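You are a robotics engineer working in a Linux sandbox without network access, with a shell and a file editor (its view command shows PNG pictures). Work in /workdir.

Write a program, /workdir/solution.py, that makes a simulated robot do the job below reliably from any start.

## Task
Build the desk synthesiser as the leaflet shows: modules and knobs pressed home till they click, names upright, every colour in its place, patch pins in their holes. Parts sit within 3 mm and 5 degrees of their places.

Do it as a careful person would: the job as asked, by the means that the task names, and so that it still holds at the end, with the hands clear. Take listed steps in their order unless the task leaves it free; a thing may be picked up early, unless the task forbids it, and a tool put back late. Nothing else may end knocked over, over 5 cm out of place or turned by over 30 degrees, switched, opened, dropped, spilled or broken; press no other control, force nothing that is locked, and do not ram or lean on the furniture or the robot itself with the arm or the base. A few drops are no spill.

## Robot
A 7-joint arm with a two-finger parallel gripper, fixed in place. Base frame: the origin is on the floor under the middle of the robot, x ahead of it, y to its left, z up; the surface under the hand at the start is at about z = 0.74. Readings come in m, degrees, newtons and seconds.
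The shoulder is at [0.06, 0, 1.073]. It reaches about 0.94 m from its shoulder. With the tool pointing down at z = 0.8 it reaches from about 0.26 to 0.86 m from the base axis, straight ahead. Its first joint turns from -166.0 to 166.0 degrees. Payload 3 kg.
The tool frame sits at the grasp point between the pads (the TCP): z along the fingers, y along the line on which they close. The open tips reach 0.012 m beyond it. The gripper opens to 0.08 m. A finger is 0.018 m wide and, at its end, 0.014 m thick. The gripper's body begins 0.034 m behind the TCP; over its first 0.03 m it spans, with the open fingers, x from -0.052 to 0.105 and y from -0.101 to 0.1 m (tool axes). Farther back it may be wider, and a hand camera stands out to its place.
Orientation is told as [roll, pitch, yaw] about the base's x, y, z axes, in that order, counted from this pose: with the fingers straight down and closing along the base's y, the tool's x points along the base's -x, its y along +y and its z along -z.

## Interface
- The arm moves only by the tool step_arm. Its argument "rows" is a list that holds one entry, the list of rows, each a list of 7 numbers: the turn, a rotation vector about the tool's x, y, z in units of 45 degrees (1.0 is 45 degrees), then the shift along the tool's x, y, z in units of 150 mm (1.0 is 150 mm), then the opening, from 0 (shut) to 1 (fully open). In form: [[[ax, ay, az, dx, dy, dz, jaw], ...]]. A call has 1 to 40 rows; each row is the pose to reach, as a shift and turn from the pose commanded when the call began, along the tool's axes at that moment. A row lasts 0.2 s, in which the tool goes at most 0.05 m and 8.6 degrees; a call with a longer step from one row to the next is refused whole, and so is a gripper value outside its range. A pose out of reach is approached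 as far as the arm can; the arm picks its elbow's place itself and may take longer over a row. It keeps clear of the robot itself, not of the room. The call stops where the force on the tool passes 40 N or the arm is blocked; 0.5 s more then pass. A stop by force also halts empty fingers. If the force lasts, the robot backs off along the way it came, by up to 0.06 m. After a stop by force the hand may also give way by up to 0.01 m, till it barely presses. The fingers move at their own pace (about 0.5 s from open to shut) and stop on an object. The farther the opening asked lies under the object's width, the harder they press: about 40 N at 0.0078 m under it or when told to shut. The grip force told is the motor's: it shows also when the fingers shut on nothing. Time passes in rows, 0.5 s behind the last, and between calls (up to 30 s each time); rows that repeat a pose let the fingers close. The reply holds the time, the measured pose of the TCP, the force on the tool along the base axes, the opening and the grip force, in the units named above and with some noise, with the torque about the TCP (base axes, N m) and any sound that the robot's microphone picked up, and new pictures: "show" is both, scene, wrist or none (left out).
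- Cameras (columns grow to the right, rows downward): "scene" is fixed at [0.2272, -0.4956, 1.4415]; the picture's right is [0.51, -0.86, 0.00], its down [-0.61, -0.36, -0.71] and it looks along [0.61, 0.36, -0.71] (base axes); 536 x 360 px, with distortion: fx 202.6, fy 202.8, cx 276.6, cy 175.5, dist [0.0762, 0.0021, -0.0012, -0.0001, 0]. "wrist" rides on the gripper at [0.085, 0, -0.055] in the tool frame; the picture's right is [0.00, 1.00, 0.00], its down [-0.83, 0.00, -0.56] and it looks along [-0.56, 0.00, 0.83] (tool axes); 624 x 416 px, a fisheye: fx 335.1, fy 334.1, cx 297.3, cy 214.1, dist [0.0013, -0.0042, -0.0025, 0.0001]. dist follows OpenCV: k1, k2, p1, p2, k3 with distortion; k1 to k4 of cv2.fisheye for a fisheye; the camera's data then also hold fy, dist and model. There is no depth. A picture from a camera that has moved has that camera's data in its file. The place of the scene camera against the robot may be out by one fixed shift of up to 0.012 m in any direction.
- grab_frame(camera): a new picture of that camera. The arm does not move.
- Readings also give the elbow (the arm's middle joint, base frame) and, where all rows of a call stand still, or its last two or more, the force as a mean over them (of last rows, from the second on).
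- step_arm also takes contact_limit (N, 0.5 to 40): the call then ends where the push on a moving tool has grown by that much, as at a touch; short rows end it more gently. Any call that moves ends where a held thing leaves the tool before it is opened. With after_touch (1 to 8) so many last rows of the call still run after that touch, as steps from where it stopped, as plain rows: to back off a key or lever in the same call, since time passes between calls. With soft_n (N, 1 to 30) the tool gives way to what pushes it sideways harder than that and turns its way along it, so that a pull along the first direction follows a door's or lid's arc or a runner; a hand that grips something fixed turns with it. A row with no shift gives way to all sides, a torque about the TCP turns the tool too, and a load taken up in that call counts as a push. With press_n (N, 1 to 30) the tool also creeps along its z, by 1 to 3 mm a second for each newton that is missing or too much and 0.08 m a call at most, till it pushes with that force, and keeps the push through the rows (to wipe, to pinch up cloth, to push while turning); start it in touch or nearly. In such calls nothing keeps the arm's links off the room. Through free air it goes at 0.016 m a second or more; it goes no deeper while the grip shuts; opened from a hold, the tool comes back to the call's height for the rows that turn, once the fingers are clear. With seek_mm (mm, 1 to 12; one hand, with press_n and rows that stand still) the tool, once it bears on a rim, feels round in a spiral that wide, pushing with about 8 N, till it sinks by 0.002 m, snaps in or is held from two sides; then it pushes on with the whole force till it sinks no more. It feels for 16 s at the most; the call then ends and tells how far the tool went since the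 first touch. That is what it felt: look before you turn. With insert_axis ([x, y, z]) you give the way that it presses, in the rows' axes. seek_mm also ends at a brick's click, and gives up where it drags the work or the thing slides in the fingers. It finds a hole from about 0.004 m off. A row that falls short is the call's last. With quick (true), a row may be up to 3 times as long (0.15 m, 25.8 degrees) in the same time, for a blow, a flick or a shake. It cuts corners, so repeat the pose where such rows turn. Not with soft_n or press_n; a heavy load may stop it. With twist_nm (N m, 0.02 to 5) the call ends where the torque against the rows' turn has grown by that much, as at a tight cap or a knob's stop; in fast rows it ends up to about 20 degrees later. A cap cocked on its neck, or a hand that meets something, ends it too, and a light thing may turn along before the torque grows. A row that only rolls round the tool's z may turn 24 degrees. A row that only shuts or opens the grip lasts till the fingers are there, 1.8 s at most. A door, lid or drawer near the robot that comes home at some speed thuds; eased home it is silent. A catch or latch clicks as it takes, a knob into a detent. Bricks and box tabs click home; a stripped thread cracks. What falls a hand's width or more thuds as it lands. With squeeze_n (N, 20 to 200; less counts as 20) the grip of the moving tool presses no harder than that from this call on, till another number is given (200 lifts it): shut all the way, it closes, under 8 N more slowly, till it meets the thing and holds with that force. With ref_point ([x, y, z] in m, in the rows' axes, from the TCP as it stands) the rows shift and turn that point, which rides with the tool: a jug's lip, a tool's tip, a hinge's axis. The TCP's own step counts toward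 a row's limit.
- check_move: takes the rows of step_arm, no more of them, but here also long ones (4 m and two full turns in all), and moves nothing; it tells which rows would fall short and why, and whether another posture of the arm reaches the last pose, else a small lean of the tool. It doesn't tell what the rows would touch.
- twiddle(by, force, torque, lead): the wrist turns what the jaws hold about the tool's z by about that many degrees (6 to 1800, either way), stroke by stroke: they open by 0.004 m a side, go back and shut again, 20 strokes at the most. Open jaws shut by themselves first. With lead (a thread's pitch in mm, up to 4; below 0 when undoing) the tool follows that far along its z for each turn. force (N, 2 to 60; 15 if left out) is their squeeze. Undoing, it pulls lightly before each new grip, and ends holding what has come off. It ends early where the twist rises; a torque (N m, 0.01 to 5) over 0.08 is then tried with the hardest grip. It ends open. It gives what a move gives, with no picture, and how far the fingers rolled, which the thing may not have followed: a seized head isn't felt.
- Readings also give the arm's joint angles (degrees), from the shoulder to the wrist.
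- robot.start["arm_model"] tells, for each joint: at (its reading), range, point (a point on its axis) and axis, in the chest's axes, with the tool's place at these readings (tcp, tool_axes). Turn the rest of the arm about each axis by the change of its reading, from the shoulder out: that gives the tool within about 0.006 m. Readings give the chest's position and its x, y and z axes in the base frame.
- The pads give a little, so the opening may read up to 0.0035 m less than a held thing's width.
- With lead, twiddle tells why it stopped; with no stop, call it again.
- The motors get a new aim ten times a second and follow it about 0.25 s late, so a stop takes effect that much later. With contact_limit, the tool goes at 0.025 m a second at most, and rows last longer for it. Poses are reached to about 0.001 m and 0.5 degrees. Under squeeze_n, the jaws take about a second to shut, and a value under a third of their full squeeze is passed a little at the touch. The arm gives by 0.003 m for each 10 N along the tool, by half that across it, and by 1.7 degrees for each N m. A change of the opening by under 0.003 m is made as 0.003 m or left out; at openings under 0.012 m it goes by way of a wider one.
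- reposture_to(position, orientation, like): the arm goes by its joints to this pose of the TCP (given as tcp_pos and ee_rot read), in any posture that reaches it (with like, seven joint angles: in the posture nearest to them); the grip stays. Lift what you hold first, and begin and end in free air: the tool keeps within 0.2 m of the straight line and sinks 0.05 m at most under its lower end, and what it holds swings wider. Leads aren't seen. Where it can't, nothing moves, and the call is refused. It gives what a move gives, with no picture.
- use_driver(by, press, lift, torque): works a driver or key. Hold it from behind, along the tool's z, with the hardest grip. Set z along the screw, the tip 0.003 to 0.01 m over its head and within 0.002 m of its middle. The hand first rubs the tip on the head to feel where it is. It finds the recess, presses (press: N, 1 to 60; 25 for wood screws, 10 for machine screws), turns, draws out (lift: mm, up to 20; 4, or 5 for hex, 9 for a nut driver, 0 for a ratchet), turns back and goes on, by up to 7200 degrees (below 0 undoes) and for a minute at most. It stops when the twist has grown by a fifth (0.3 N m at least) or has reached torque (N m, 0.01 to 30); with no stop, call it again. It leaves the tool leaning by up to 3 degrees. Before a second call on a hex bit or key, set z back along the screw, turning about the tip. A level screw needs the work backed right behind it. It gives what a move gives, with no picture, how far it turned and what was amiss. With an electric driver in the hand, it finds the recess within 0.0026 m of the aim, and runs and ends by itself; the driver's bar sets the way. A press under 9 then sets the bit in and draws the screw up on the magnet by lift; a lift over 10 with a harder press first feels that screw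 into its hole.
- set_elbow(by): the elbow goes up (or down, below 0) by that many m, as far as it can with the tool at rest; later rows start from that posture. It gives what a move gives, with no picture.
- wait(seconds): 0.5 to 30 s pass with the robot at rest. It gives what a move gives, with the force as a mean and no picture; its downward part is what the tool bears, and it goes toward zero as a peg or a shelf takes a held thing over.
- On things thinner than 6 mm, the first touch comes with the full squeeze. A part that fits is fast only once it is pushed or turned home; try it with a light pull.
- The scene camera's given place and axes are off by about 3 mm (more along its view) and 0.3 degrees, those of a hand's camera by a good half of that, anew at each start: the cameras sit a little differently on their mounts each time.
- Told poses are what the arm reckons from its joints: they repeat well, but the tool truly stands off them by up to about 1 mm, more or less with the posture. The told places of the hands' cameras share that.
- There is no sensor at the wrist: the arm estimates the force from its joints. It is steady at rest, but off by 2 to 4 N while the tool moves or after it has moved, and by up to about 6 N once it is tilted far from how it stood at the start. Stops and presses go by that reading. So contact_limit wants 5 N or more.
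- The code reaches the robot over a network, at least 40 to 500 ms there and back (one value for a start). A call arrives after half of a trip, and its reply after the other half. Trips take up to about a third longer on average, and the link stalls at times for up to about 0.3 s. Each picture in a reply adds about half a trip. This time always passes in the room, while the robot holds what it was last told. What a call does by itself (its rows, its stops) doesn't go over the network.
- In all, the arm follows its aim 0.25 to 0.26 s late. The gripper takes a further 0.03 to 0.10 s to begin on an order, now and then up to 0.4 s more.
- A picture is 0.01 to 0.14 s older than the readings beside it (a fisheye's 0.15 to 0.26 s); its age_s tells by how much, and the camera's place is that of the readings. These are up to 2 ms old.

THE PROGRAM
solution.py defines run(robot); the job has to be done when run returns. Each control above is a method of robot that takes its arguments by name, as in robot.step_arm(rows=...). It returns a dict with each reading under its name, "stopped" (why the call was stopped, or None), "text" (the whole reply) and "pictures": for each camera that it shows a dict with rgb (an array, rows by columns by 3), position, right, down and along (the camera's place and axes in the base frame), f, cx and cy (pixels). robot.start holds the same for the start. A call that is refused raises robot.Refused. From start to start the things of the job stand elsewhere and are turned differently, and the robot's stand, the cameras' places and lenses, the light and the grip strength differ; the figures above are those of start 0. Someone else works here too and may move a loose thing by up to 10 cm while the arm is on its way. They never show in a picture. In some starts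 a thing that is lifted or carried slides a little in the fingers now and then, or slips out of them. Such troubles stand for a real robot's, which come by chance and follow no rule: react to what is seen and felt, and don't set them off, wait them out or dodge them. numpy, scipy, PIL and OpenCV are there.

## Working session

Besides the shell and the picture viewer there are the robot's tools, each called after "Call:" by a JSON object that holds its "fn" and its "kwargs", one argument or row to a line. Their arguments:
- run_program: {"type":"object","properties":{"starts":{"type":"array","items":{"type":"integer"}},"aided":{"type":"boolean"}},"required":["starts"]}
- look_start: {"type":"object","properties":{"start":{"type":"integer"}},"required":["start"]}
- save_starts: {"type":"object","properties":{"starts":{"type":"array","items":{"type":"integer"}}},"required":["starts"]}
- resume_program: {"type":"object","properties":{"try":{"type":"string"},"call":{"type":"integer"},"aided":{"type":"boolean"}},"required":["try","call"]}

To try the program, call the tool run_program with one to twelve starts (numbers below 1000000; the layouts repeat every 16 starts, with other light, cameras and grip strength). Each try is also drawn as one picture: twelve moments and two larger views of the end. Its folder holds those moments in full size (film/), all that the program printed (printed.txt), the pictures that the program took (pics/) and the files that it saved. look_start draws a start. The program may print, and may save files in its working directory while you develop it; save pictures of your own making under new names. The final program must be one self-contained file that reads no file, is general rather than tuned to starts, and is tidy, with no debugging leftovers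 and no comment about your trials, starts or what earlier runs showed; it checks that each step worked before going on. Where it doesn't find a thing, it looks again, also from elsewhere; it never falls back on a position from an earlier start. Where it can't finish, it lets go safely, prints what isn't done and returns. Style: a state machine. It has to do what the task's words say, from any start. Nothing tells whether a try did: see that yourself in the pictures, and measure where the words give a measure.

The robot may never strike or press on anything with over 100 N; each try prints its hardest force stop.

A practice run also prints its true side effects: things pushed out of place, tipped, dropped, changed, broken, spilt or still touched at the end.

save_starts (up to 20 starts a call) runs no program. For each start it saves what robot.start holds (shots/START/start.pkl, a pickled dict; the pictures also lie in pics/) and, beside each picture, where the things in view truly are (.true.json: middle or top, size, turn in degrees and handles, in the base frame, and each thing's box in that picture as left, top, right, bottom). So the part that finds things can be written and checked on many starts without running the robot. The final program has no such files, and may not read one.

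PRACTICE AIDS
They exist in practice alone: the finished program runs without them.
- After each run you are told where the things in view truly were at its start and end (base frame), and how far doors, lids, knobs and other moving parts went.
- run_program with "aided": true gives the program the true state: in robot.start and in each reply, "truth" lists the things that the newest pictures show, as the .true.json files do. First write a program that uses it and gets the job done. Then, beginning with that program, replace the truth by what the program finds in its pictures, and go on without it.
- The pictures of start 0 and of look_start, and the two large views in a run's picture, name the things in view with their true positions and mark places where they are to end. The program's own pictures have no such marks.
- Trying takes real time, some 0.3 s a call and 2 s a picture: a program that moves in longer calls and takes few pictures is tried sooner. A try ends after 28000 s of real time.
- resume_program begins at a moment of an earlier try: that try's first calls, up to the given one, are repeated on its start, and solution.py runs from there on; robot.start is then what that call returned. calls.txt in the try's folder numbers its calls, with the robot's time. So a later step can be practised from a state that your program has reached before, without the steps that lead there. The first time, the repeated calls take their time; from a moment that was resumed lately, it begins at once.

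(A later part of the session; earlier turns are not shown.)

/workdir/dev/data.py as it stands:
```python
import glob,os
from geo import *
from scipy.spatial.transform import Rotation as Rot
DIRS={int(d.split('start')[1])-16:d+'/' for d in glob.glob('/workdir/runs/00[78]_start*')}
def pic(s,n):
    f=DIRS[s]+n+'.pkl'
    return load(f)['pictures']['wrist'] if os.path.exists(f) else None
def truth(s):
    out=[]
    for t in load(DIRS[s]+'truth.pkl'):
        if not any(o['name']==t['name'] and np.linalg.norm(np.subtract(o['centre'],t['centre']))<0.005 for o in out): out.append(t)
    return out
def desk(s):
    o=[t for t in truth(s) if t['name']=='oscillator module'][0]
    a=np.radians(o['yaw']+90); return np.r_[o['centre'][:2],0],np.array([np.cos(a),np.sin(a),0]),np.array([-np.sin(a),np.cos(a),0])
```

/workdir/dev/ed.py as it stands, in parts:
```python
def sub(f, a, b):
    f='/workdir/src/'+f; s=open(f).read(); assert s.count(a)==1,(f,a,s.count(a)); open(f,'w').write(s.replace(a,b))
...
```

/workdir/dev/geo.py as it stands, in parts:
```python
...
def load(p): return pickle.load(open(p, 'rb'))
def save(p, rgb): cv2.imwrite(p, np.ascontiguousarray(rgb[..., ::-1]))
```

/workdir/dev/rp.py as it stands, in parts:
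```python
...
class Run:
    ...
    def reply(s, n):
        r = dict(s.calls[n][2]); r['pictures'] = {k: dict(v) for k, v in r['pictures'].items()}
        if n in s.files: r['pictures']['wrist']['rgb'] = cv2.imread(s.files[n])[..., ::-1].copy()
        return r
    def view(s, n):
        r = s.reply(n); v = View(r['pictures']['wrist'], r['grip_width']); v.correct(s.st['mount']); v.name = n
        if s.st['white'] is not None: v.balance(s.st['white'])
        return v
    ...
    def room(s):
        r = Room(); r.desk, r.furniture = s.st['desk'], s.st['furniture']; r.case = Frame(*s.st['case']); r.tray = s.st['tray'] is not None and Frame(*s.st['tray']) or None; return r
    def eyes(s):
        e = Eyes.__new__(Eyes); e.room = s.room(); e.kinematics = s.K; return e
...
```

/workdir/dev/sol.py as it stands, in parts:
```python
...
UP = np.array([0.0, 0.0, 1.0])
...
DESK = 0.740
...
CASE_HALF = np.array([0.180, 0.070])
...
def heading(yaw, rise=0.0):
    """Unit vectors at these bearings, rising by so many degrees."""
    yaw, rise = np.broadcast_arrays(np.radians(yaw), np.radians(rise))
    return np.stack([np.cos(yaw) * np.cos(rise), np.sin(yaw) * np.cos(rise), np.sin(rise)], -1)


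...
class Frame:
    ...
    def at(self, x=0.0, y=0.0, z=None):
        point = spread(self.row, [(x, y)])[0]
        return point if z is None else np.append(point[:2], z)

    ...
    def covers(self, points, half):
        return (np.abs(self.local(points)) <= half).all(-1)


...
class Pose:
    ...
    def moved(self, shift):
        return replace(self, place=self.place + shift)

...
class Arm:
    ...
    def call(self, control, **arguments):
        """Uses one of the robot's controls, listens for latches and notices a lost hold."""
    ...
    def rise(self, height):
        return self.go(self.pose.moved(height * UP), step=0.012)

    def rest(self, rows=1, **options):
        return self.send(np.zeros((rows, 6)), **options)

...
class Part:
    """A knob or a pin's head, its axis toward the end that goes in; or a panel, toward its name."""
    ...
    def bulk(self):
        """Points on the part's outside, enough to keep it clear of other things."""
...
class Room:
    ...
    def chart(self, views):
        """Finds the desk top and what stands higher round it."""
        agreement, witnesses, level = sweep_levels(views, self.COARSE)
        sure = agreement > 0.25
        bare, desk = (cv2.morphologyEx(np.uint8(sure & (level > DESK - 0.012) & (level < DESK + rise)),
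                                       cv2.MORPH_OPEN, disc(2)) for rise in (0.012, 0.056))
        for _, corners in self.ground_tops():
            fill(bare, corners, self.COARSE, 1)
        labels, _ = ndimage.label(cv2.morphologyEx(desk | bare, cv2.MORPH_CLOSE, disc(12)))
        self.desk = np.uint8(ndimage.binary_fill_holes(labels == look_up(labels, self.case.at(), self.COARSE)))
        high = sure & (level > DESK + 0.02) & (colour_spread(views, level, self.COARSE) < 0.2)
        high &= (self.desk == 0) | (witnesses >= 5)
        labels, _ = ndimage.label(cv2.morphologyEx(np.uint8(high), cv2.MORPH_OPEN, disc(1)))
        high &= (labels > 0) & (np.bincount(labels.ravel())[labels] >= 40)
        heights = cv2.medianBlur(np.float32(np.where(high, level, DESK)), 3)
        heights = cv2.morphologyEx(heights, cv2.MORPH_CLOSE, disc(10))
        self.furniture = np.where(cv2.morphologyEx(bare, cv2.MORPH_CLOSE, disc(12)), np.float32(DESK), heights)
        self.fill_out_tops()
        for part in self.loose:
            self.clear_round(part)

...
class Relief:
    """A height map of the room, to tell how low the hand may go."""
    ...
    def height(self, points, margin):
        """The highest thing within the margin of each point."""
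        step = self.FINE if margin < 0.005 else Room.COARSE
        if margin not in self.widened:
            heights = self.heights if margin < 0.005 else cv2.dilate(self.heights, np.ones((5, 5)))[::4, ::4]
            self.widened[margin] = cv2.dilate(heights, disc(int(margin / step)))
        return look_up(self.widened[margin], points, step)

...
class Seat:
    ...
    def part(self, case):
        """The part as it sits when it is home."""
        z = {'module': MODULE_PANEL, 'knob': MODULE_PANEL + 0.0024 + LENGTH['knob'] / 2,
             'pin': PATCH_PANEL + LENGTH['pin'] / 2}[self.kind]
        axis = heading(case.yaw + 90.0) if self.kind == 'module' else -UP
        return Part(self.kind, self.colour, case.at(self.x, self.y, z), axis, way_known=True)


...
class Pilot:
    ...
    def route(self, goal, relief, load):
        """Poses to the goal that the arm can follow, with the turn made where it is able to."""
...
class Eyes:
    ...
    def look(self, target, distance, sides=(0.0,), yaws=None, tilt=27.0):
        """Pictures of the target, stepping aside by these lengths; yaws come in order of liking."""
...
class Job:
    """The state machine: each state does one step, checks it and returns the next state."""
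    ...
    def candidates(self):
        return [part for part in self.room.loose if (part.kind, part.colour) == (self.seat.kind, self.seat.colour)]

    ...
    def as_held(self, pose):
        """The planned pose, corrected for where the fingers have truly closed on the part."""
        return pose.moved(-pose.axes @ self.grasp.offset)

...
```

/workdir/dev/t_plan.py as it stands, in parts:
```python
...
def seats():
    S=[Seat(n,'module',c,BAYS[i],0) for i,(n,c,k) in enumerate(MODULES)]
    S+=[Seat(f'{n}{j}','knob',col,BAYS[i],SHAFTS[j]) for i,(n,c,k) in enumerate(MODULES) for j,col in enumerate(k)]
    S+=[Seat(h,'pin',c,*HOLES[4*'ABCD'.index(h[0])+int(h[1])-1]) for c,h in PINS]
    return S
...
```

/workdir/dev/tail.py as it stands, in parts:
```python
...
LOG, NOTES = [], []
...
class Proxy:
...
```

```bash
cd /workdir; cat src/50_job*; cat dev/tail.py dev/rp.py dev/build.sh; ls dev runs; df -h /workdir | tail -1
```

```text
# ----------------------------------------------------------------------------------- the job

MOST_TRIES = 10
ENTRY = {'module': 0.027, 'knob': 0.010, 'pin': 0.013}
CLICK_FORCE = 28.0


def leaflet():
    """The seats in the order in which the leaflet fills them."""
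    modules = [Seat(f'{name} module', 'module', colour, x, 0.0) for (name, colour, _), x in zip(MODULES, BAYS)]
    knobs = [Seat(f'{place} knob of the {module.name}', 'knob', colour, module.x, y, module)
             for module, (_, _, colours) in zip(modules, MODULES)
             for place, colour, y in zip(('upper', 'lower'), colours, SHAFTS)]
    pins = [Seat(f'{colour} pin in {hole}', 'pin', colour, *HOLES[4 * 'ABCD'.index(hole[0]) + int(hole[1]) - 1])
            for colour, hole in PINS]
    return modules + knobs + pins


class Job:
    """The state machine: each state does one step, checks it and returns the next state."""

    def __init__(self, robot):
        self.arm, self.room = Arm(robot), Room()
        self.kinematics = self.arm.kinematics
        self.pilot = Pilot(self.arm, self.room)
        self.eyes = Eyes(self.pilot)
        self.seats = leaflet()
        self.views = []
        self.seat = self.part = self.grasp = self.home = self.goal = None
        self.failed_grasps = []
        self.seated = False
        self.clicks = self.pops = 0
        self.searches = self.reviews = self.hindrances = 0

    def run(self):
        state = self.find_case
        while state:
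            try:
                state = state()
            except Slipped:
                state = self.after_slip
            except Hindered:
                state = self.back_off

    @property
    def open_seats(self):
        return [seat for seat in self.seats if seat not in self.room.fitted]

    @property
    def wanted_modules(self):
        return [seat.colour for seat in self.open_seats if seat.kind == 'module']

    @property
    def click_owed(self):
        """Whether the part in hand has yet to click, or a latch has opened since the last check."""
        return self.arm.clicks < self.clicks + (self.seat.kind != 'pin')

    def overview(self, azimuth, outward):
        """A picture from high over this bearing, with the camera's side toward the robot or away."""
        target = np.append(self.kinematics.shoulder[:2], DESK) + (0.55 if outward else 0.68) * heading(azimuth)
        yaw, tilt = (azimuth + 180.0, 40.0) if outward else (azimuth, 15.0)
        return self.eyes.picture_from(Pose(sighting(target, yaw, tilt, 0.5), yaw, tilt))

    # Getting to know the room.

    def find_case(self):
        """Looks round till the case is in sight, then charts the desk about it."""
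        for azimuth in (25, -10, 60, 95, -45, 130, -80):
            self.views.append(self.overview(azimuth, outward=False))
            score, case = search(self.views[-1:], lambda step: draw_case(step, 0), PATCH_PANEL)[0]
            if score > 0.62:
                break
        else:
            score, case = search(self.views, lambda step: draw_case(step, 0), PATCH_PANEL)[0]
        middle = self.kinematics.azimuth(case.at())
        self.views += [self.overview(middle + turn, outward=False) for turn in (-70, -35, 0, 35)]
        self.views += [self.overview(middle + turn, outward=True) for turn in (52, 17, -17, -52)]
        self.room.case = search(self.views, lambda step: draw_case(step, 0), PATCH_PANEL)[0][1]
        self.room.chart(self.views)
        return self.calibrate

    def calibrate(self):
        """Measures the case, and the camera's mount with it, on the patch holes from four sides."""
        eyes, room = self.eyes, self.room
        if not (eyes.look_at_case() or eyes.look_at_case((-0.05, 0.05))):
            return self.finish
        middle, views = room.case.at(*HOLES.mean(0)), []
        for turn, tilt, distance in ((170, 10, 0.2), (70, 10, 0.2), (0, 20, 0.26), (-70, 0, 0.18))[::-1]:
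            yaws = self.kinematics.azimuth(middle) + turn + np.array([0, -20, 20, -40, 40])
            views += eyes.look(middle, distance, yaws=yaws, tilt=tilt)
        for play in (0.007, 0.002):
            room.case = fit_case(views, room.case, play, eyes.mount) or room.case
        eyes.white = panel_colour(eyes.adjust(views), room.case)
        self.views = eyes.adjust(self.views + views)
        eyes.look_at_case()
        return self.find_parts

    def find_parts(self):
        """Finds the modules, the tray, and the knobs and pins on and round it."""
        eyes, room = self.eyes, self.room
        eyes.find_modules(self.views, self.wanted_modules)
        trays = []
        for score, tray in search(self.views, draw_tray, BOARD)[:5]:
            quality, tray = fit_tray(nearest(self.views, tray.at(), 4) or self.views, replace(tray, z=RIM), 0.006)
            trays.append((score + 2 * quality - room.case.covers(tray.at(), CASE_HALF + 0.06), tray))
        tray = max(trays, key=lambda item: item[0])[1]
        close = [view for y, side in ((-0.13, 0.09), (0.0, -0.09), (0.13, 0.09))
                 for view in eyes.look(tray.at(0.0, y), 0.29, (-side, side), tray.yaw + BROADSIDE)]
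        room.tray = fit_tray(close, tray, 0.003)[1]
        self.views += close
        room.chart(self.views)
        eyes.find_small_parts(close, room.tray, 0.27)
        self.views = []
        return self.choose

    def search_again(self):
        """Looks over the desk for a missing part, from other places each time."""
        self.searches += 1
        eyes, room = self.eyes, self.room
        yaws = 75.0 * self.searches + np.arange(0.0, 360.0, 30.0)
        toward_tray = unit(room.tray.at(z=DESK) - room.case.at(z=DESK))
        row = room.case.at(z=DESK) + np.outer((-0.2, -0.35, 0.0, -0.5, 0.2), toward_tray)
        tray = [room.tray.at(x, y) for x, y in ((0, 0), (0, 0.15), (0, -0.15), (-0.14, 0.08), (-0.14, -0.08))]
        for point in [*row, *tray] if self.seat.kind == 'module' else [*tray, *row[::-1]]:
            self.scan(point + 0.03 * heading(130.0 * self.searches), 0.27, 0.17, yaws)
            if any(part.failures < 3 for part in self.candidates()):
                return self.choose
        self.seat.tries += 3
        return self.choose

    def scan(self, point, distance, reach, yaws=None):
        """Takes a stereo pair of this place and renews what is known of the parts there."""
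        views = self.eyes.look(point, distance, (-distance / 4, distance / 4), yaws)
        if self.seat.kind == 'module':
            self.eyes.find_modules(views, self.wanted_modules, Frame(*point, 0.0), reach + 0.06)
        else:
            self.eyes.find_small_parts(views, Frame(*point, 0.0), reach)
        return views

    # One part after the other.

    def candidates(self):
        return [part for part in self.room.loose if (part.kind, part.colour) == (self.seat.kind, self.seat.colour)]

    def choose(self):
        """Takes up the leaflet's next seat and the most promising part for it."""
        ready = [seat for seat in self.open_seats if seat.tries < MOST_TRIES and seat.base not in self.open_seats]
        if not ready:
            return self.review
        self.seat = ready[0]
        parts = [part for part in self.candidates() if part.failures < 5]
        if not parts:
            return self.search_again
        self.part = max(parts, key=lambda part: part.quality - 0.15 * part.failures)
        return self.inspect

    def inspect(self):
        """Looks closely at the chosen part, which may have been moved since it was last seen."""
        self.seat.tries += 1
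        known = self.part
        yaws = 100.0 * known.failures + np.arange(0.0, 360.0, 30.0) if known.failures else None
        views = self.scan(known.centre, 0.22, 0.06, yaws)
        same = [part for part in self.candidates() if part is not known
                and np.linalg.norm(part.centre - known.centre) < 0.04]
        if not same:
            self.room.loose = [part for part in self.room.loose if part is not known]
            if known.kind != 'module':
                self.eyes.find_small_parts(views, known.frame, 0.16)
            return self.choose
        self.part = min(same, key=lambda part: np.linalg.norm(part.centre - known.centre))
        for seat in self.open_seats:
            if self.part.sits_like(seat.part(self.room.case)):
                self.seat = seat
                return self.adopt
        if self.part.kind == 'knob':
            self.eyes.find_bore(self.part, views)
        return self.plan if self.part.way_known else self.give_up_part

    def adopt(self):
        """Leaves a part that is found in its seat there, and presses it if it has to click."""
        self.room.loose.remove(self.part)
        self.home, self.seated = self.seat.part(self.room.case), True
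        return self.check if self.part.kind == 'pin' else self.press_home

    def give_up_part(self):
        self.part.failures += 1
        return self.choose

    def plan(self):
        """Chooses a grasp that leads to the seat, or else to a place where the part lies better."""
        part, planner = self.part, Planner(self.kinematics, self.room, self.part)
        lying = part.kind != 'module' and not part.standing
        grasps = planner.grasps(part)
        if lying and (part.failures or all(grasp.value < 1.2 for grasp in grasps)):
            grasps += [grasp for skew in (-12, 12, -24, 24) for grasp in planner.grasps(part, skew)]
        for grasp in grasps:
            grasp.value -= 0.5 * sum(grasp.pose.resembles(pose) for pose in self.failed_grasps)
        grasps.sort(key=lambda grasp: -grasp.value)
        homes = [self.seat.part(self.room.case)]
        if part.kind == 'pin' and lying:
            homes += self.room.block_homes(part)
        for least in (1.3, -np.inf):
            good = [grasp for grasp in grasps if grasp.value > least]
            for self.home in homes:
                self.grasp, self.goal = planner.direct(good, self.home)
                if self.grasp:
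                    return self.grip
            self.home, self.grasp = None, planner.indirect(good, part) if part.kind != 'module' else None
            if self.grasp:
                return self.grip
            if lying and part.failures < 3 and not any(grasp.value > 0.8 for grasp in grasps) and planner.rolling(part):
                return self.roll
        return self.give_up_part

    def roll(self):
        """Rolls a hemmed-in part into the open under the shut fingertips."""
        pose, shift = Planner(self.kinematics, self.room, self.part).rolling(self.part)
        self.arm.opening = 0.0
        self.pilot.travel(pose.moved(0.012 * UP))
        self.arm.go(pose.moved(-0.001 * UP), step=0.002, contact_limit=6.0)
        self.arm.ease()
        self.arm.go(self.arm.pose.moved(shift), step=0.003)
        self.arm.rise(0.03)
        self.part.centre = self.part.centre + shift / 2
        return self.inspect

    def grip(self):
        """Closes on the part and lifts it, if the fingers get down and find its width."""
        arm, grasp = self.arm, self.grasp
        arm.opening = grasp.opening
        self.failed_grasps.append(grasp.pose)
        self.pilot.travel(grasp.pose.moved(0.02 * UP))
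        if arm.feel_to(grasp.pose) < 0.003:
            arm.shut()
            if abs(arm.width + 0.001 - grasp.width) < 0.001 + 0.07 * grasp.width:
                self.failed_grasps.pop()
                self.room.loose.remove(self.part)
                grasp.offset = ((self.part.centre - arm.place) @ arm.axes - grasp.centre) * (1, 0, 1)
                arm.held_width = arm.width
                arm.rise(0.018)
                return self.insert if self.home else self.set_down
            arm.open_to(grasp.opening)
        arm.rise(0.03)
        self.part.failures += 1
        return self.inspect

    def carry_to(self, pose):
        self.pilot.travel(pose, (self.part.bulk() - self.grasp.pose.place) @ self.grasp.pose.axes)

    def release(self):
        self.arm.open_to(self.grasp.width + 0.007)
        self.arm.rise(0.035)

    def as_held(self, pose):
        """The planned pose, corrected for where the fingers have truly closed on the part."""
        return pose.moved(-pose.axes @ self.grasp.offset)

    def insert(self):
        """Brings the held part into its bay, shaft or hole, and presses what has to click."""
        arm, kind, pose = self.arm, self.part.kind, self.as_held(self.goal)
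        self.carry_to(pose.moved((ENTRY[kind] + 0.007) * UP))
        if arm.feel_to(pose.moved(0.0015 * UP)) > 0.004:
            arm.ease()
            arm.press(10.0, rows=3, seek_mm=5)
        if arm.place[2] - pose.place[2] > ENTRY[kind] - 0.004:
            arm.rise(0.015)
            self.part.failures += 1
            return self.set_down
        if kind != 'pin' and self.click_owed:
            arm.press(CLICK_FORCE)
        self.release()
        if not self.room.case.covers(self.home.centre, CASE_HALF):
            return self.left_at(self.home)
        self.seated = False
        return self.press_home if self.click_owed else self.check

    def press_home(self):
        """Presses the part with the shut fingertips till it clicks; after a pop also those near it."""
        arm = self.arm
        parts = [seat.part(self.room.case) for seat in (self.seat, *self.room.fitted) if seat.kind != 'pin']
        parts.sort(key=lambda part: np.linalg.norm(part.centre - self.home.centre))
        arm.shut()
        for part in parts[:6 if arm.pops > self.pops else 1]:
            if self.click_owed:
                top = part.centre + (TAB_HEIGHT if part.kind == 'module' else LENGTH[part.kind] / 2) * UP
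                pose = Planner(self.kinematics, self.room).touching(top, arm.pose.yaw)
                self.pilot.travel(pose.moved(0.016 * UP))
                arm.feel_to(pose)
                arm.press(30.0, rows=10)
                arm.rise(0.02)
        return self.check

    def check(self):
        """Looks whether the part is in its place, and where the case now stands."""
        views = self.eyes.look_at_case() or self.eyes.look_at_case((-0.05, 0.05))
        clicked = self.seat.kind != 'pin' and not self.click_owed
        self.clicks, self.pops = self.arm.clicks, self.arm.pops
        if clicked or self.seated or views and self.eyes.in_place(views, self.seat.part(self.room.case)):
            self.room.fitted.append(self.seat)
        else:
            self.scan(self.home.centre, 0.22, 0.12)
        return self.choose

    def set_down(self):
        """Puts the held part down: a module where it came from, a knob or pin to suit the next grasp."""
        resting = None
        if self.part.kind != 'module':
            resting = Planner(self.kinematics, self.room).resting(self.grasp, self.part)
        pose, part = resting[:2] if resting else (self.grasp.pose, self.part)
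        pose = self.as_held(pose)
        self.carry_to(pose.moved(0.012 * UP))
        self.arm.feel_to(pose)
        self.arm.ease()
        self.release()
        if self.home:
            self.eyes.look_at_case()
        return self.left_at(part)

    def left_at(self, part):
        self.part = replace(part, failures=self.part.failures if self.home else 0)
        self.room.loose.append(self.part)
        return self.inspect if self.seat.tries < MOST_TRIES else self.choose

    # Mishaps, and the end.

    def after_slip(self):
        """Looks for the part that has left the fingers, a little way back along their path."""
        back = (self.grasp.pose.place - self.arm.place)[:2]
        under = np.append(self.arm.place[:2] + unit(back) * min(0.07, np.linalg.norm(back)), DESK)
        self.arm.rise(0.04)
        self.arm.rest(8)
        self.scan(under, 0.27, 0.17)
        return self.choose

    def back_off(self):
        """Frees the hand after a move that failed, puts down what it holds and tries anew."""
        self.hindrances += 1
        if self.hindrances > 12:
            return self.finish
        self.arm.rise(0.04)
        if self.arm.held_width:
            return self.set_down
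        if self.seat is None:
            return self.find_case
        self.seat.tries += 1
        return self.give_up_part if self.part else self.choose

    def review(self):
        """Looks over the finished work once more, and goes back to what is not in its place."""
        self.reviews += 1
        views = self.eyes.look_at_case((-0.05, 0.05))
        amiss = [seat for seat in self.room.fitted if views and seat.kind == 'pin'
                 and not self.eyes.in_place(views, seat.part(self.room.case))]
        self.room.fitted = [seat for seat in self.room.fitted if seat not in amiss]
        return self.choose if amiss and self.reviews < 3 else self.finish

    def finish(self):
        """Leaves the hand open and clear of the desk, and tells what is not done."""
        for seat in self.open_seats:
            print(f'Not done: the {seat.name}.')
        try:
            if self.arm.held_width:
                self.arm.feel_to(self.arm.pose.at_height(DESK + 0.012))
            self.arm.open_to(self.arm.width + 0.01)
            self.arm.go(self.arm.pose.at_height(max(self.arm.place[2], DESK + 0.25)))
        except (Slipped, Hindered):
            print('The hand could not be drawn back.')


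def run(robot):
    Job(robot).run()


# ---- dev tail ----
import pickle, time, traceback, functools
np.set_printoptions(suppress=True, precision=4, linewidth=200)
LOG, NOTES = [], []
QUIET = ('clock', 'tcp_pos', 'ee_rot', 'wrist_force', 'moment', 'grip_width', 'finger_force', 'joint angles', 'elbow', 'chest position', 'chest axes', 'mean force', "joints allow a turn about the tool's z of")
def strip(r):
    r = dict(r); r['pictures'] = {k: {a: b for a, b in v.items() if a != 'rgb'} for k, v in r.get('pictures', {}).items()}; return r
class Proxy:
    def __init__(s, robot):
        s.r, s.start, s.Refused, s.calls = robot, robot.start, robot.Refused, [('start', {}, strip(robot.start))]
    def __getattr__(s, name):
        def call(**kw):
            try: r = getattr(s.r, name)(**kw)
            except s.Refused as e:
                s.calls.append((name, kw, str(e))); LOG.append(f'    #{len(s.calls)-1} REFUSED {e}'); raise
            s.calls.append((name, kw, strip(r)))
            extra = [l for l in r['text'].split('\n') if l.split(':')[0] not in QUIET and 'picture' not in l[:12]]
            o = ' '.join(f'{k}={v}' for k, v in kw.items() if k in ('contact_limit', 'press_n', 'seek_mm')) + (' PIC' if r.get('pictures') else '')
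            LOG.append(f"    #{len(s.calls)-1} {name[:4]} n{len(kw.get('rows',[[]])[0])} {o} t{r['clock']:.0f} {r['tcp_pos']} F{r['wrist_force']} w{r['grip_width']} {r['stopped'] or ''} {' | '.join(extra)[:260]}")
            return r
        return call
def pp(p): return p and f'{p.colour} {p.kind} {p.centre.round(4)} ax{p.axis.round(2)} q{p.quality:.2f} f{p.failures}'
def traced(name, fn):
    @functools.wraps(fn)
    def g(self, *a, **k):
        LOG.append(f'{name} [{self.seat and self.seat.name} try {self.seat and self.seat.tries}]'); t0 = time.process_time()
        if name in ('after_slip', 'back_off', 'search_again', 'press_home', 'give_up_part', 'roll', 'adopt'): NOTES.append(f'{name}@{len(self.arm.robot.calls)}')
        try: r = fn(self, *a, **k)
        except (Slipped, Hindered) as e: LOG.append(f'  !! {e!r}'); raise
        if name in ('inspect', 'choose'): LOG.append(f'  part {pp(self.part)}')
        if name == 'inspect' and r.__name__ == 'choose': NOTES.append(f'gone@{len(self.arm.robot.calls)}')
        if name == 'grip' and r.__name__ == 'inspect': NOTES.append(f'missed@{len(self.arm.robot.calls)}')
        if name == 'insert' and r.__name__ == 'set_down': NOTES.append(f'noentry@{len(self.arm.robot.calls)}')
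        if name == 'insert': LOG.append(f'  held off{self.grasp.offset.round(4)}')
        if name == 'check' and self.seat not in self.room.fitted: NOTES.append(f'unseen@{len(self.arm.robot.calls)}')
        if name == 'plan' and self.grasp: g_ = self.grasp; LOG.append(f'  grasp {g_.pose.place.round(4)} yaw {g_.pose.yaw:.0f} tilt {g_.pose.tilt} open {g_.opening:.3f} c{g_.centre.round(4)} lean {g_.lean:.0f} v{g_.value:.2f} -> {self.home and self.home.centre}')
        if name in ('calibrate', 'check'): LOG.append(f'  case {self.room.case.row} mount {self.eyes.mount}')
        if name in ('find_parts', 'search_again', 'after_slip'): LOG.append(f'  tray {self.room.tray.row}'); LOG.extend('  loose ' + pp(p) for p in sorted(self.room.loose, key=lambda p: (p.kind, p.colour)))
        if time.process_time() - t0 > 4: LOG.append(f'  cpu {time.process_time() - t0:.0f}')
        return r
    return g
for _n in 'find_case calibrate find_parts search_again choose inspect adopt give_up_part plan roll grip insert press_home check set_down after_slip back_off review finish'.split():
    if hasattr(Job, _n): setattr(Job, _n, traced(_n, getattr(Job, _n)))
_unwind = Pilot.unwind
def _u(self, goal): NOTES.append(f'unwind@{len(self.arm.robot.calls)}'); return _unwind(self, goal)
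Pilot.unwind = _u
def run(robot):
    px = Proxy(robot); job = Job(px); t0 = time.time()
    try: job.run()
    except Exception: LOG.append(traceback.format_exc()); print(traceback.format_exc()[-700:])
    open('log.txt', 'w').write('\n'.join(LOG) + '\n'); pickle.dump(px.calls, open('calls.pkl', 'wb'))
    pickle.dump(dict(mount=job.eyes.mount, white=job.eyes.white, desk=job.room.desk, furniture=job.room.furniture, case=job.room.case and job.room.case.row, tray=job.room.tray and job.room.tray.row), open('state.pkl', 'wb'))
    print('fitted', len(job.room.fitted), 'calls', len(px.calls), 'real', round(time.time() - t0), 'MB', __import__('resource').getrusage(0).ru_maxrss // 1024, 'pops', job.arm.pops, *NOTES[:25])
"""Offline access to a debug run: R=Run('016_start35'); R.view(n), R.room()."""
from ds import *
import glob, json
class Run:
    def __init__(s, name):
        s.d = glob.glob(f'/workdir/runs/*{name}')[-1] + '/'; s.calls = pickle.load(open(s.d + 'calls.pkl', 'rb')); s.st = pickle.load(open(s.d + 'state.pkl', 'rb'))
        s.pics = [i for i, c in enumerate(s.calls) if i and not isinstance(c[2], str) and c[2].get('pictures')]
        s.files = dict(zip(s.pics, sorted(glob.glob(s.d + 'pics/*_wrist.png'), key=lambda f: int(os.path.basename(f).split('_')[0]))[1:]))
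        s.K = Kinematics(s.calls[0][2])
    def reply(s, n):
        r = dict(s.calls[n][2]); r['pictures'] = {k: dict(v) for k, v in r['pictures'].items()}
        if n in s.files: r['pictures']['wrist']['rgb'] = cv2.imread(s.files[n])[..., ::-1].copy()
        return r
    def view(s, n):
        r = s.reply(n); v = View(r['pictures']['wrist'], r['grip_width']); v.correct(s.st['mount']); v.name = n
        if s.st['white'] is not None: v.balance(s.st['white'])
        return v
    def views(s, a, b): return [s.view(n) for n in s.pics if a <= n <= b]
    def room(s):
        r = Room(); r.desk, r.furniture = s.st['desk'], s.st['furniture']; r.case = Frame(*s.st['case']); r.tray = s.st['tray'] is not None and Frame(*s.st['tray']) or None; return r
    def eyes(s):
        e = Eyes.__new__(Eyes); e.room = s.room(); e.kinematics = s.K; return e
def roommap(room, txt=''):
    z = cv2.dilate(Relief(room).heights, np.ones((3, 3)))[::4, ::4]
    col = cv2.applyColorMap(np.clip((z - 0.70) / 0.3 * 255, 0, 255).astype(np.uint8), cv2.COLORMAP_JET)[..., ::-1].copy()
    h, w = room.desk.shape; col = col[:h, :w]; col[(room.desk == 0) & (z[:h, :w] < .741)] = 0
    im = np.transpose(col, (1, 0, 2))[::-1, ::-1].astype(np.uint8).copy()[20:300, 40:440]; cv2.putText(im, txt, (2, 14), 0, .5, (255, 255, 255)); return im
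#!/bin/sh
# build.sh: dev/sol.py only; build.sh dbg: solution.py with the debug tail; build.sh final: plain solution.py
cd /workdir && cat src/*.py > dev/sol.py
[ "$1" = dbg ] && cat dev/sol.py dev/tail.py > solution.py
[ "$1" = final ] && cp dev/sol.py solution.py
python3 -m py_compile dev/sol.py
dev:
__pycache__
a.py
build.sh
cal.pkl
cc005.pkl
data.py
ds.py
ed.py
geo.py
ins.py
kin.py
lg.sh
lib0.py
m1.py
m2.py
mont.py
parts.pkl
rp.py
sol.py
t1.py
t2.py
t3.py
t4.py
t5.py
t6.py
t_bore.py
t_case.py
t_chart.py
t_cmd.py
t_col.py
t_edge.py
t_f.py
t_f2.py
t_f3.py
t_f4.py
t_f5.py
t_link.py
t_mod.py
t_p64.py
t_p64b.py
t_parts.py
t_plan.py
t_room.py
t_room2.py
t_room3.py
t_room4.py
t_survey.py
t_sw.py
t_tray.py
t_tray2.py
tail.py
tray.pkl
tray2.pkl

runs:
002_start1
003_start15
004_start0
004_start15
004_start9
005_start15
006_start15
007_start16
007_start17
007_start18
007_start19
007_start20
007_start21
007_start22
007_start23
008_start24
008_start25
008_start26
008_start27
008_start28
008_start29
008_start30
008_start31
009_start15
010_start15
011_start15
012_start15
013_start15
014_start15
015_start15
016_start35
017_start48
017_start49
017_start50
017_start51
017_start52
017_start53
017_start54
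017_start55
017_start56
017_start57
017_start58
017_start59
018_start64
018_start68
018_start71
018_start73
018_start74
018_start76
018_start77
018_start78
018_start79
/dev/vda        252G  2.9G   79G   4% /
```

```bash
cd /workdir; for d in runs/01[678]_*; do echo "$d: $(grep -B1 -h 'Slipped' $d/log.txt | grep -v Slipped | grep '#' | awk '{print $1,$2,$3,$5,$6,$7,$8}' | tr '\n' ';') $(grep -h '^after_slip' $d/log.txt | tr '\n' ';')"; done; cat dev/ds.py dev/lg.sh dev/t_chart.py; ls runs/018_start73 runs/018_start73/film
```

```text
runs/016_start35:  
runs/017_start48:  
runs/017_start49:  
runs/017_start50:  
runs/017_start51:  
runs/017_start52:  
runs/017_start53:  
runs/017_start54: #32 step n11 [0.2767, 0.5788, 0.8469] F[2.2,;#58 step n10 [0.3043, 0.407, 0.8545] F[0.2,;#196 step n11 [0.4612, 0.1494, 0.8132] F[1.1,;#301 step n24 [0.7013, 0.0381, 0.8342] F[1.5,; after_slip [oscillator module try 1];after_slip [filter module try 1];after_slip [lower knob of the envelope module try 1];after_slip [yellow pin in B3 try 1];
runs/017_start55:  
runs/017_start56:  
runs/017_start57:  
runs/017_start58:  
runs/017_start59: #34 step n17 [0.4529, 0.6041, 0.8689] F[-0.1,;#77 step n15 [0.4421, 0.5641, 0.8291] F[0.6,; after_slip [oscillator module try 1];after_slip [envelope module try 1];
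runs/018_start64:  
runs/018_start68: #47 step n11 [0.3222, 0.4784, 0.8601] F[-1.5,; after_slip [filter module try 1];
runs/018_start71:  
runs/018_start73: #33 step n18 [0.5434, -0.0856, 0.8326] F[1.4,; after_slip [oscillator module try 1];
runs/018_start74:  
runs/018_start76:  
runs/018_start77:  
runs/018_start78:  
runs/018_start79:  
import data, pickle, os, time, sys
from sol import *
from geo import save
np.set_printoptions(suppress=True, precision=4, linewidth=200)
def view(s, n, mount=None):
    f = data.DIRS[s] + n + '.pkl'
    if not os.path.exists(f): return None
    r = data.load(f); v = View(r['pictures']['wrist'], r['grip_width']); v.name = n
    if mount is not None: v.correct(mount)
    return v
def views(s, pre, mount=None):
    return [v for v in (view(s, f'{p}{i}', mount) for p in pre.split() for i in range(6)) if v is not None]
truth = data.truth
CAL = pickle.load(open('/workdir/dev/cal.pkl', 'rb')) if os.path.exists('/workdir/dev/cal.pkl') else {}
_W={}
def wviews(s, pre):
    m,row=CAL[s]
    if s not in _W: _W[s]=panel_colour(views(s,'cal',m),Frame(*row))
    V=views(s,pre,m)
    for v in V: v.balance(_W[s])
    return V
TRAY = pickle.load(open('/workdir/dev/tray2.pkl', 'rb'))
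def draw_part(v, im, p, k=1, o=(0, 0), col=(255, 0, 255)):
    pts, _ = cylinder_edges(v, p.centre[None], p.axis[None], RADIUS[p.kind], LENGTH[p.kind])
    for u in (v.project(pts[0]) - o + .5) * k - .5: cv2.circle(im, tuple(np.round(u).astype(int).tolist()), 1, col, -1)
    if p.kind == 'pin':
        u = (v.project(p.centre + p.axis * 0.023) - o + .5) * k - .5; cv2.circle(im, tuple(np.round(u).astype(int).tolist()), 2, (0, 255, 255), -1)
def chip(v, p, txt='', half=24, k=2, draw=True):
    u = np.round(v.project(p.centre)).astype(int); o = u - half
    im = np.pad(v.rgb, ((half, half), (half, half), (0, 0)))[u[1]:u[1] + 2 * half, u[0]:u[0] + 2 * half]
    if im.shape[:2] != (2 * half, 2 * half): im = np.zeros((2 * half, 2 * half, 3))
    im = cv2.resize(im.astype(np.uint8), None, fx=k, fy=k, interpolation=cv2.INTER_CUBIC)
    if draw: draw_part(v, im, p, k, o)
    cv2.putText(im, txt, (1, 10), 0, .36, (0, 0, 255)); return im
def sheet(ims, n=15, f='/workdir/v/a.png'):
    ims = list(ims)
    while len(ims) % n: ims.append(ims[0] * 0)
    save(f, np.vstack([np.hstack(ims[i:i + n]) for i in range(0, len(ims), n)]))
#!/bin/sh
# lg.sh run first last: log lines between two call numbers
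awk -v a=$2 -v b=$3 '/^    #/{n=substr($1,2)+0} n>=a-1&&n<=b' runs/*$1/log.txt | grep -v '^  loose' | sed -E 's/stopped in row ([0-9]+): ([^;]{0,40})[^|]*/S\1:\2/; s/contact_limit/cl/; s/stops so far[^|]*//; s/\| stopped in row.*//' | cut -c1-${4:-170}
from t_sw import *
ims=[]
for st in sys.argv[1:]:
    R=Run(st); room=R.room(); V=survey(R); e=R.eyes(); e.room=room; room.chart(V); e.find_modules(V[:14],[m[1] for m in MODULES]); room.loose=[]
    pickle.dump((room.desk,room.furniture),open(R.d+'chart.pkl','wb'))
    ims.append(roommap(room,st[-2:])); rel=Relief(room)
    ns=[i for i,c in enumerate(R.calls) if not isinstance(c[2],str)]
    P=np.array([R.calls[i][2]['tcp_pos'] for i in ns]); A=np.array([Rotation.from_euler('xyz',R.calls[i][2]['ee_rot'],degrees=True).as_matrix()@tool_axes(0.,0.) for i in ns])
    print(st,'doubt calls',(rel.doubt(P,A)>0).sum(),'inside',(rel.floor(P,A,BODY,.005)>P[:,2]+.003).sum(),end='; ')
while len(ims)%3: ims.append(0*ims[0])
cv2.imwrite('/workdir/v/a.png',np.vstack([np.hstack(ims[i:i+3]) for i in range(0,len(ims),3)])[...,::-1])
runs/018_start73:
calls.pkl
calls.txt
chart.pkl
film
film.png
log.txt
pics
printed.txt
solution.py
state.pkl

runs/018_start73/film:
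00_0s.png
01_49s.png
02_76s.png
03_154s.png
04_222s.png
05_310s.png
06_391s.png
07_539s.png
08_738s.png
09_962s.png
10_1072s.png
11_1258s.pnggrep: runs/017_start48/log.txt: No such file or directory
grep: runs/017_start48/log.txt: No such file or directory
grep: runs/017_start52/log.txt: No such file or directory
grep: runs/017_start52/log.txt: No such file or directory
grep: runs/017_start55/log.txt: No such file or directory
grep: runs/017_start55/log.txt: No such file or directory
grep: runs/017_start57/log.txt: No such file or directory
grep: runs/017_start57/log.txt: No such file or directory
grep: runs/017_start58/log.txt: No such file or directory
grep: runs/017_start58/log.txt: No such file or directory
```

```bash
cd /workdir; sh dev/lg.sh 018_start73 28 40 200; ls shots | head -30 | tr '\n' ' '; python3 - <<'E'
import json,glob
f=sorted(glob.glob('/workdir/shots/*/pics/*wrist*.true.json'))[0]
d=json.load(open(f)); print(f, type(d))
L=d if isinstance(d,list) else d.get('things',d)
for t in L: 
    if 'osc' in str(t) or 'pin' in str(t)[:60]: print(t)
E
cat dev/data.py | head -40; cat dev/geo.py
```

```text
    #27 step n20  PIC t144 [0.7176, 0.351, 0.9041] F[-0.1, -1.7, -2.4] w0.08  
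    #28 step n4  PIC t146 [0.7171, 0.24, 0.9052] F[0.3, -0.8, -0.8] w0.08  
  part silver module [0.74   0.2948 0.773 ] ax[ 1. -0.  0.] q0.79 f0
plan [oscillator module try 1]
  grasp [0.74   0.2948 0.788 ] yaw -0 tilt 0.0 open 0.019 c[0.    0.    0.015] lean 90 v2.57 -> [ 0.5446 -0.0863  0.782 ]
grip [oscillator module try 1]
    #29 step n26  t154 [0.74, 0.2951, 0.8075] F[1.6, -1.4, -0.1] w0.0191  
    #30 step n4 cl=8.0 t156 [0.7398, 0.2945, 0.7877] F[0.2, -0.9, -1.0] w0.0191  
    #31 step n3  t157 [0.7397, 0.2946, 0.7879] F[-0.5, -0.8, -0.8] w0.0086  
    #32 step n2  t159 [0.7404, 0.2941, 0.8064] F[1.1, 0.1, -3.1] w0.0086  
insert [oscillator module try 1]
    #33 step n18  t163 [0.5434, -0.0856, 0.8326] F[1.4, -1.4, -1.2] w0.0 S18:the held thing left the tool
  !! Slipped()
after_slip [oscillator module try 1]
    #34 step n4  t165 [0.5434, -0.0859, 0.8729] F[0.6, -1.2, -1.1] w0.0  
    #35 step n8  t167 [0.5433, -0.0861, 0.8726] F[0.6, -1.2, -1.1] w0.0  
    #36 step n5  PIC t170 [0.6409, 0.0029, 0.9199] F[0.9, -2.7, 1.3] w0.08  
    #37 step n5  PIC t172 [0.5061, -0.0157, 0.9195] F[-0.1, -1.4, -0.1] w0.08  
  tray [  0.6646  -0.3343   0.749  269.681 ]
choose [oscillator module try 1]
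  part silver module [0.74   0.2948 0.773 ] ax[ 1. -0.  0.] q0.79 f0
search_again [oscillator module try 1]
    #38 step n9  PIC t176 [0.7494, 0.1533, 0.9203] F[0.6, -2.9, -0.1] w0.08  
    #39 step n5  PIC t178 [0.6191, 0.1897, 0.9193] F[0.2, -0.8, 0.4] w0.08  
    #40 step n9  PIC t183 [0.7263, 0.364, 0.9203] F[0.7, -1.7, -1.3] w0.08  
0 1 10 11 12 13 14 15 2 3 4 5 6 7 8 9 /workdir/shots/0/pics/000_wrist.true.json <class 'dict'>
{'name': 'patch pin', 'centre': [0.766, 0.284, 0.746], 'size': [0.012, 0.012, 0.033], 'yaw': 30.0, 'tilt': 90, 'foot_top_z': [0.74, 0.752], 'box': [463, 227, 481, 240]}
{'name': 'patch pin', 'centre': [0.868, 0.085, 0.746], 'size': [0.012, 0.012, 0.033], 'yaw': -34.0, 'tilt': 90, 'foot_top_z': [0.74, 0.752], 'box': [344, 274, 362, 286]}
{'name': 'patch pin', 'centre': [0.798, 0.046, 0.749], 'size': [0.012, 0.012, 0.033], 'yaw': 24.0, 'tilt': 102, 'foot_top_z': [0.738, 0.76], 'box': [326, 245, 340, 260]}
{'name': 'patch pin', 'centre': [0.859, 0.167, 0.746], 'size': [0.012, 0.012, 0.033], 'yaw': -140.0, 'tilt': 90, 'foot_top_z': [0.738, 0.753], 'box': [389, 270, 407, 283]}
{'name': 'patch pin', 'centre': [0.861, 0.208, 0.746], 'size': [0.012, 0.012, 0.033], 'yaw': 16.0, 'tilt': 90, 'foot_top_z': [0.74, 0.752], 'box': [411, 271, 429, 281]}
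{'name': 'oscillator module', 'centre': [0.324, 0.59, 0.769], 'size': [0.045, 0.128, 0.046], 'yaw': -48.0, 'tilt': 0, 'foot_top_z': [0.746, 0.792]}
import glob,os
from geo import *
from scipy.spatial.transform import Rotation as Rot
DIRS={int(d.split('start')[1])-16:d+'/' for d in glob.glob('/workdir/runs/00[78]_start*')}
def pic(s,n):
    f=DIRS[s]+n+'.pkl'
    return load(f)['pictures']['wrist'] if os.path.exists(f) else None
def truth(s):
    out=[]
    for t in load(DIRS[s]+'truth.pkl'):
        if not any(o['name']==t['name'] and np.linalg.norm(np.subtract(o['centre'],t['centre']))<0.005 for o in out): out.append(t)
    return out
def desk(s):
    o=[t for t in truth(s) if t['name']=='oscillator module'][0]
    a=np.radians(o['yaw']+90); return np.r_[o['centre'][:2],0],np.array([np.cos(a),np.sin(a),0]),np.array([-np.sin(a),np.cos(a),0])
import numpy as np, cv2, pickle
def project(c, P):
    P = np.asarray(P, float); d = P - c['position']
    x, y, z = d @ c['right'], d @ c['down'], d @ c['along']
    k = c['dist']
    if c['model'] == 'fisheye':
        r = np.hypot(x, y) + 1e-12; t = np.arctan2(r, z); t2 = t*t
        s = t * (1 + t2*(k[0] + t2*(k[1] + t2*(k[2] + t2*k[3])))) / r
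        u, v = x*s, y*s
    else:
        x, y = x/z, y/z; r2 = x*x + y*y; g = 1 + r2*(k[0] + r2*(k[1] + r2*k[4]))
        u = x*g + 2*k[2]*x*y + k[3]*(r2 + 2*x*x); v = y*g + k[2]*(r2 + 2*y*y) + 2*k[3]*x*y
    return np.stack([c['f']*u + c['cx'], c['fy']*v + c['cy']], -1)
def ray(c, uv):
    uv = np.asarray(uv, float)
    u, v = (uv[..., 0] - c['cx'])/c['f'], (uv[..., 1] - c['cy'])/c['fy']; k = c['dist']
    if c['model'] == 'fisheye':
        r = np.hypot(u, v) + 1e-12; t = r.copy()
        for _ in range(6):
            t2 = t*t; t = r / (1 + t2*(k[0] + t2*(k[1] + t2*(k[2] + t2*k[3]))))
        x, y, z = u/r*np.sin(t), v/r*np.sin(t), np.cos(t)
    else:
        x, y = u.copy(), v.copy()
        for _ in range(10):
            r2 = x*x + y*y; g = 1 + r2*(k[0] + r2*(k[1] + r2*k[4]))
            x, y = (u - 2*k[2]*x*y - k[3]*(r2 + 2*x*x))/g, (v - k[2]*(r2 + 2*y*y) - 2*k[3]*x*y)/g
        z = np.ones_like(x)
    d = x[..., None]*c['right'] + y[..., None]*c['down'] + z[..., None]*c['along']
    return d / np.linalg.norm(d, axis=-1, keepdims=True)
def on_plane(c, uv, z):
    d = ray(c, uv); return c['position'] + d * ((z - c['position'][2]) / d[..., 2])[..., None]
def triang(obs):
    A = np.zeros((3, 3)); b = np.zeros(3)
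    for c, uv in obs:
        d = ray(c, np.array([uv]))[0]; M = np.eye(3) - np.outer(d, d); A += M; b += M @ c['position']
    return np.linalg.solve(A, b)
def ortho(c, o, ex, ey, w, h, res, interp=cv2.INTER_CUBIC):
    """picture of the plane about o: ex to the right, ey up"""
    nx, ny = int(w/res), int(h/res)
    X, Y = np.meshgrid((np.arange(nx) - (nx-1)/2)*res, -(np.arange(ny) - (ny-1)/2)*res)
    P = np.asarray(o) + X[..., None]*np.asarray(ex) + Y[..., None]*np.asarray(ey)
    uv = project(c, P).astype(np.float32)
    return cv2.remap(c['rgb'], uv[..., 0], uv[..., 1], interp)
def load(p): return pickle.load(open(p, 'rb'))
def save(p, rgb): cv2.imwrite(p, np.ascontiguousarray(rgb[..., ::-1]))
```

```bash
cd /workdir/dev; python3 - <<'E'
from rp import *
R=Run('018_start73')
ims=[R.view(n).rgb[60:380,110:510] for n in (27,28,36,37)]
ims=[cv2.resize(i,None,fx=1.6,fy=1.6,interpolation=cv2.INTER_CUBIC) for i in ims]
save('/workdir/v/a.png',np.vstack([np.hstack(ims[:2]),np.hstack(ims[2:])]))
E
```

```text
(no output)
```

View /workdir/v/a.png

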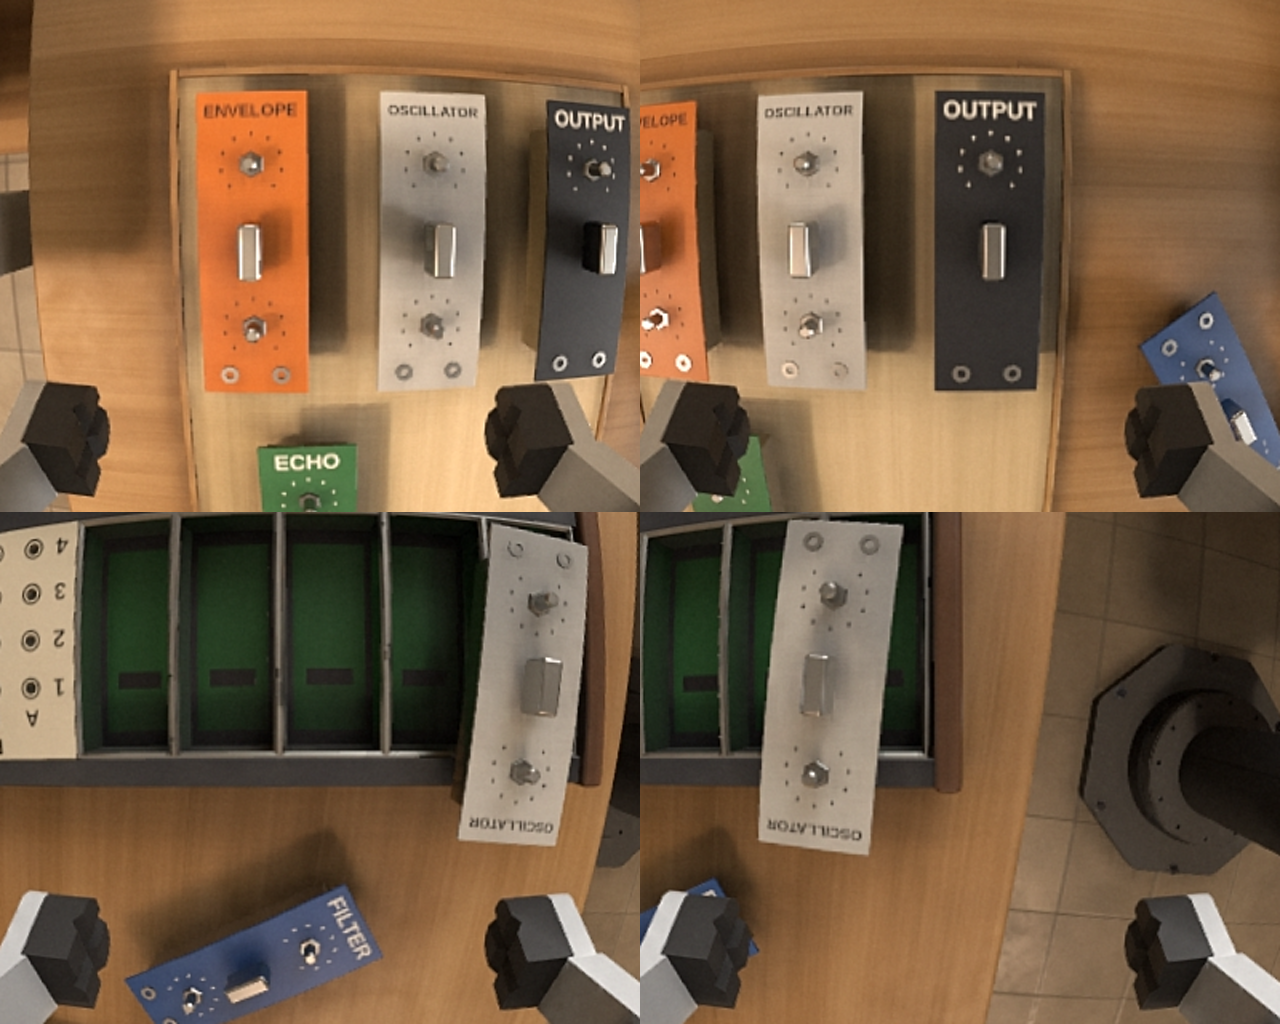

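```bash
cd /workdir/dev; python3 - <<'E'
from ed import *
sub('40_room.py',"high &= (self.desk == 0) | (witnesses >= 5)","high &= (self.desk == 0) | (witnesses >= 5) | (level < DESK + 0.12)")
E
cat ed.py; cat > drop_tail.py <<'E'


# ---- drop harness ----
def run(robot):
    px = Proxy(robot); job = Job(px); arm = job.arm; room = job.room; drops = []
    rng = np.random.default_rng(int(abs(robot.start['pictures']['wrist']['rgb'].sum())))
    try:
        state = job.find_case
        while state != job.choose: state = state()
        keep = rng.integers(0, 3)
        for k, seat in enumerate(job.seats[:5]):
            job.seat = seat
            if not job.candidates(): continue
            job.part = job.candidates()[0]; state = job.inspect
            while state not in (job.insert, job.choose): state = state()
            if state == job.choose: continue
            if k < keep:
                try:
                    while state != job.choose: state = state()
                except Slipped: arm.rise(0.04)
                continue
            pose = job.as_held(job.goal).moved(0.034 * UP); relief = Relief(room)
            load = (job.part.bulk() - job.grasp.pose.place) @ job.grasp.pose.axes
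            path = job.pilot.route(pose, relief, load)
            if path is None: break
            under = np.array([relief.height(p.place + load @ p.axes.T, 0.001).max() for p in path])
            rows = [i for i in range(2, len(path) - 1) if under[i] > 0.765] or [len(path) // 2]
            if k > keep and rng.random() < .7: rows = [i for i in rows if not room.case.covers(path[i].place, CASE_HALF + .04)] or rows
            row = rng.choice(rows); path = path[:row + 2]
            place, axes = arm.place, arm.axes
            rr = [[*map(float, np.append(Rotation.from_matrix(axes.T @ p.axes).as_rotvec() / (np.pi / 4), (p.place - place) @ axes / 0.15)), 0.0 if i < row else 0.3] for i, p in enumerate(path)]
            arm.held_width = None; arm.opening = 0.024
            arm.call(px.step_arm, rows=[rr], show='none'); at = arm.pose
            arm.rise(0.04); arm.rest(6)
            first = len(px.calls)
            job.eyes.look(np.append(at.place[:2], DESK + 0.03), 0.26, (-0.06, 0.06))
            t = [t for t in arm.reply['truth'] if t['name'] == seat.name] if isinstance(arm.reply.get('truth'), list) else None
            if not t: print('no truth', seat.name, type(arm.reply.get('truth'))); continue
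            t = t[0]; c = np.array(t['centre'])
            room.loose.append(Part('module', 'dropped', np.append(c[:2], t['foot_top_z'][1]), heading(t['yaw'] + 90.)))
            job.eyes.look(c, 0.22, (-0.055, 0.055))
            if t['tilt'] > 3:
                for turn in (0, 90, 180, 270):
                    try: job.eyes.look(c, 0.2, yaws=t['yaw'] + turn + np.array([0, 20, -20]), tilt=-8.0)
                    except Hindered: pass
            drops.append(dict(colour=seat.colour, truth=t, at=(at.place, at.yaw), calls=(first, len(px.calls) - 1), fitted=len(room.fitted), case=room.case.row))
            print(seat.name[:4], 'tilt', t['tilt'], 'z', t['foot_top_z'], 'off', (c - at.place)[:2].round(3), end='; ')
    except Exception: print(traceback.format_exc()[-500:])
    open('log.txt', 'w').write('\n'.join(LOG) + '\n'); pickle.dump(px.calls, open('calls.pkl', 'wb')); pickle.dump(drops, open('drops.pkl', 'wb'))
    pickle.dump(dict(mount=job.eyes.mount, white=job.eyes.white, desk=job.room.desk, furniture=job.room.furniture, case=job.room.case and job.room.case.row, tray=job.room.tray and job.room.tray.row), open('state.pkl', 'wb'))
E
cd ..; sh dev/build.sh; cp solution.py dev/keep018.py; cat dev/sol.py dev/tail.py dev/drop_tail.py > solution.py; grep -n "truth" dev/*.py | grep -v "^dev/t\|data.py\|drop_tail" | head; python3 -c "
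import pickle,glob
f=sorted(glob.glob('runs/007_start16/*.pkl'))[:3]; print(f)
r=pickle.load(open(f[0],'rb')); print(type(r.get('truth')), str(r.get('truth'))[:300])"
```

```text
def sub(f, a, b):
    f='/workdir/src/'+f; s=open(f).read(); assert s.count(a)==1,(f,a,s.count(a)); open(f,'w').write(s.replace(a,b))
def between(f, a, b, new):
    f='/workdir/src/'+f; s=open(f).read(); assert s.count(a)==1,(f,a,s.count(a)); i=s.index(a); j=s.index(b,i+1) if b else len(s); open(f,'w').write(s[:i]+new+s[j:])
dev/ds.py:13:truth = data.truth
dev/lib0.py:127:    T = [t for t in a.last['truth'] if name in t['name']]
dev/lib0.py:128:    if not T: print('  no truth'); return
dev/lib0.py:130:    print('  truth', t['name'], t['centre'], t['yaw'], t['tilt']); return np.array(t['centre'])
['runs/007_start16/cal0.pkl', 'runs/007_start16/cal1.pkl', 'runs/007_start16/cal2.pkl']
<class 'list'> [{'name': 'synthesiser case', 'centre': [0.468, 0.357, 0.762], 'size': [0.36, 0.14, 0.044], 'yaw': -142.0, 'tilt': 0, 'foot_top_z': [0.74, 0.784]}, {'name': 'patch pin', 'centre': [0.766, 0.284, 0.746], 'size': [0.012, 0.012, 0.033], 'yaw': 30.0, 'tilt': 90, 'foot_top_z': [0.74, 0.752]}, {'name': 'p
```

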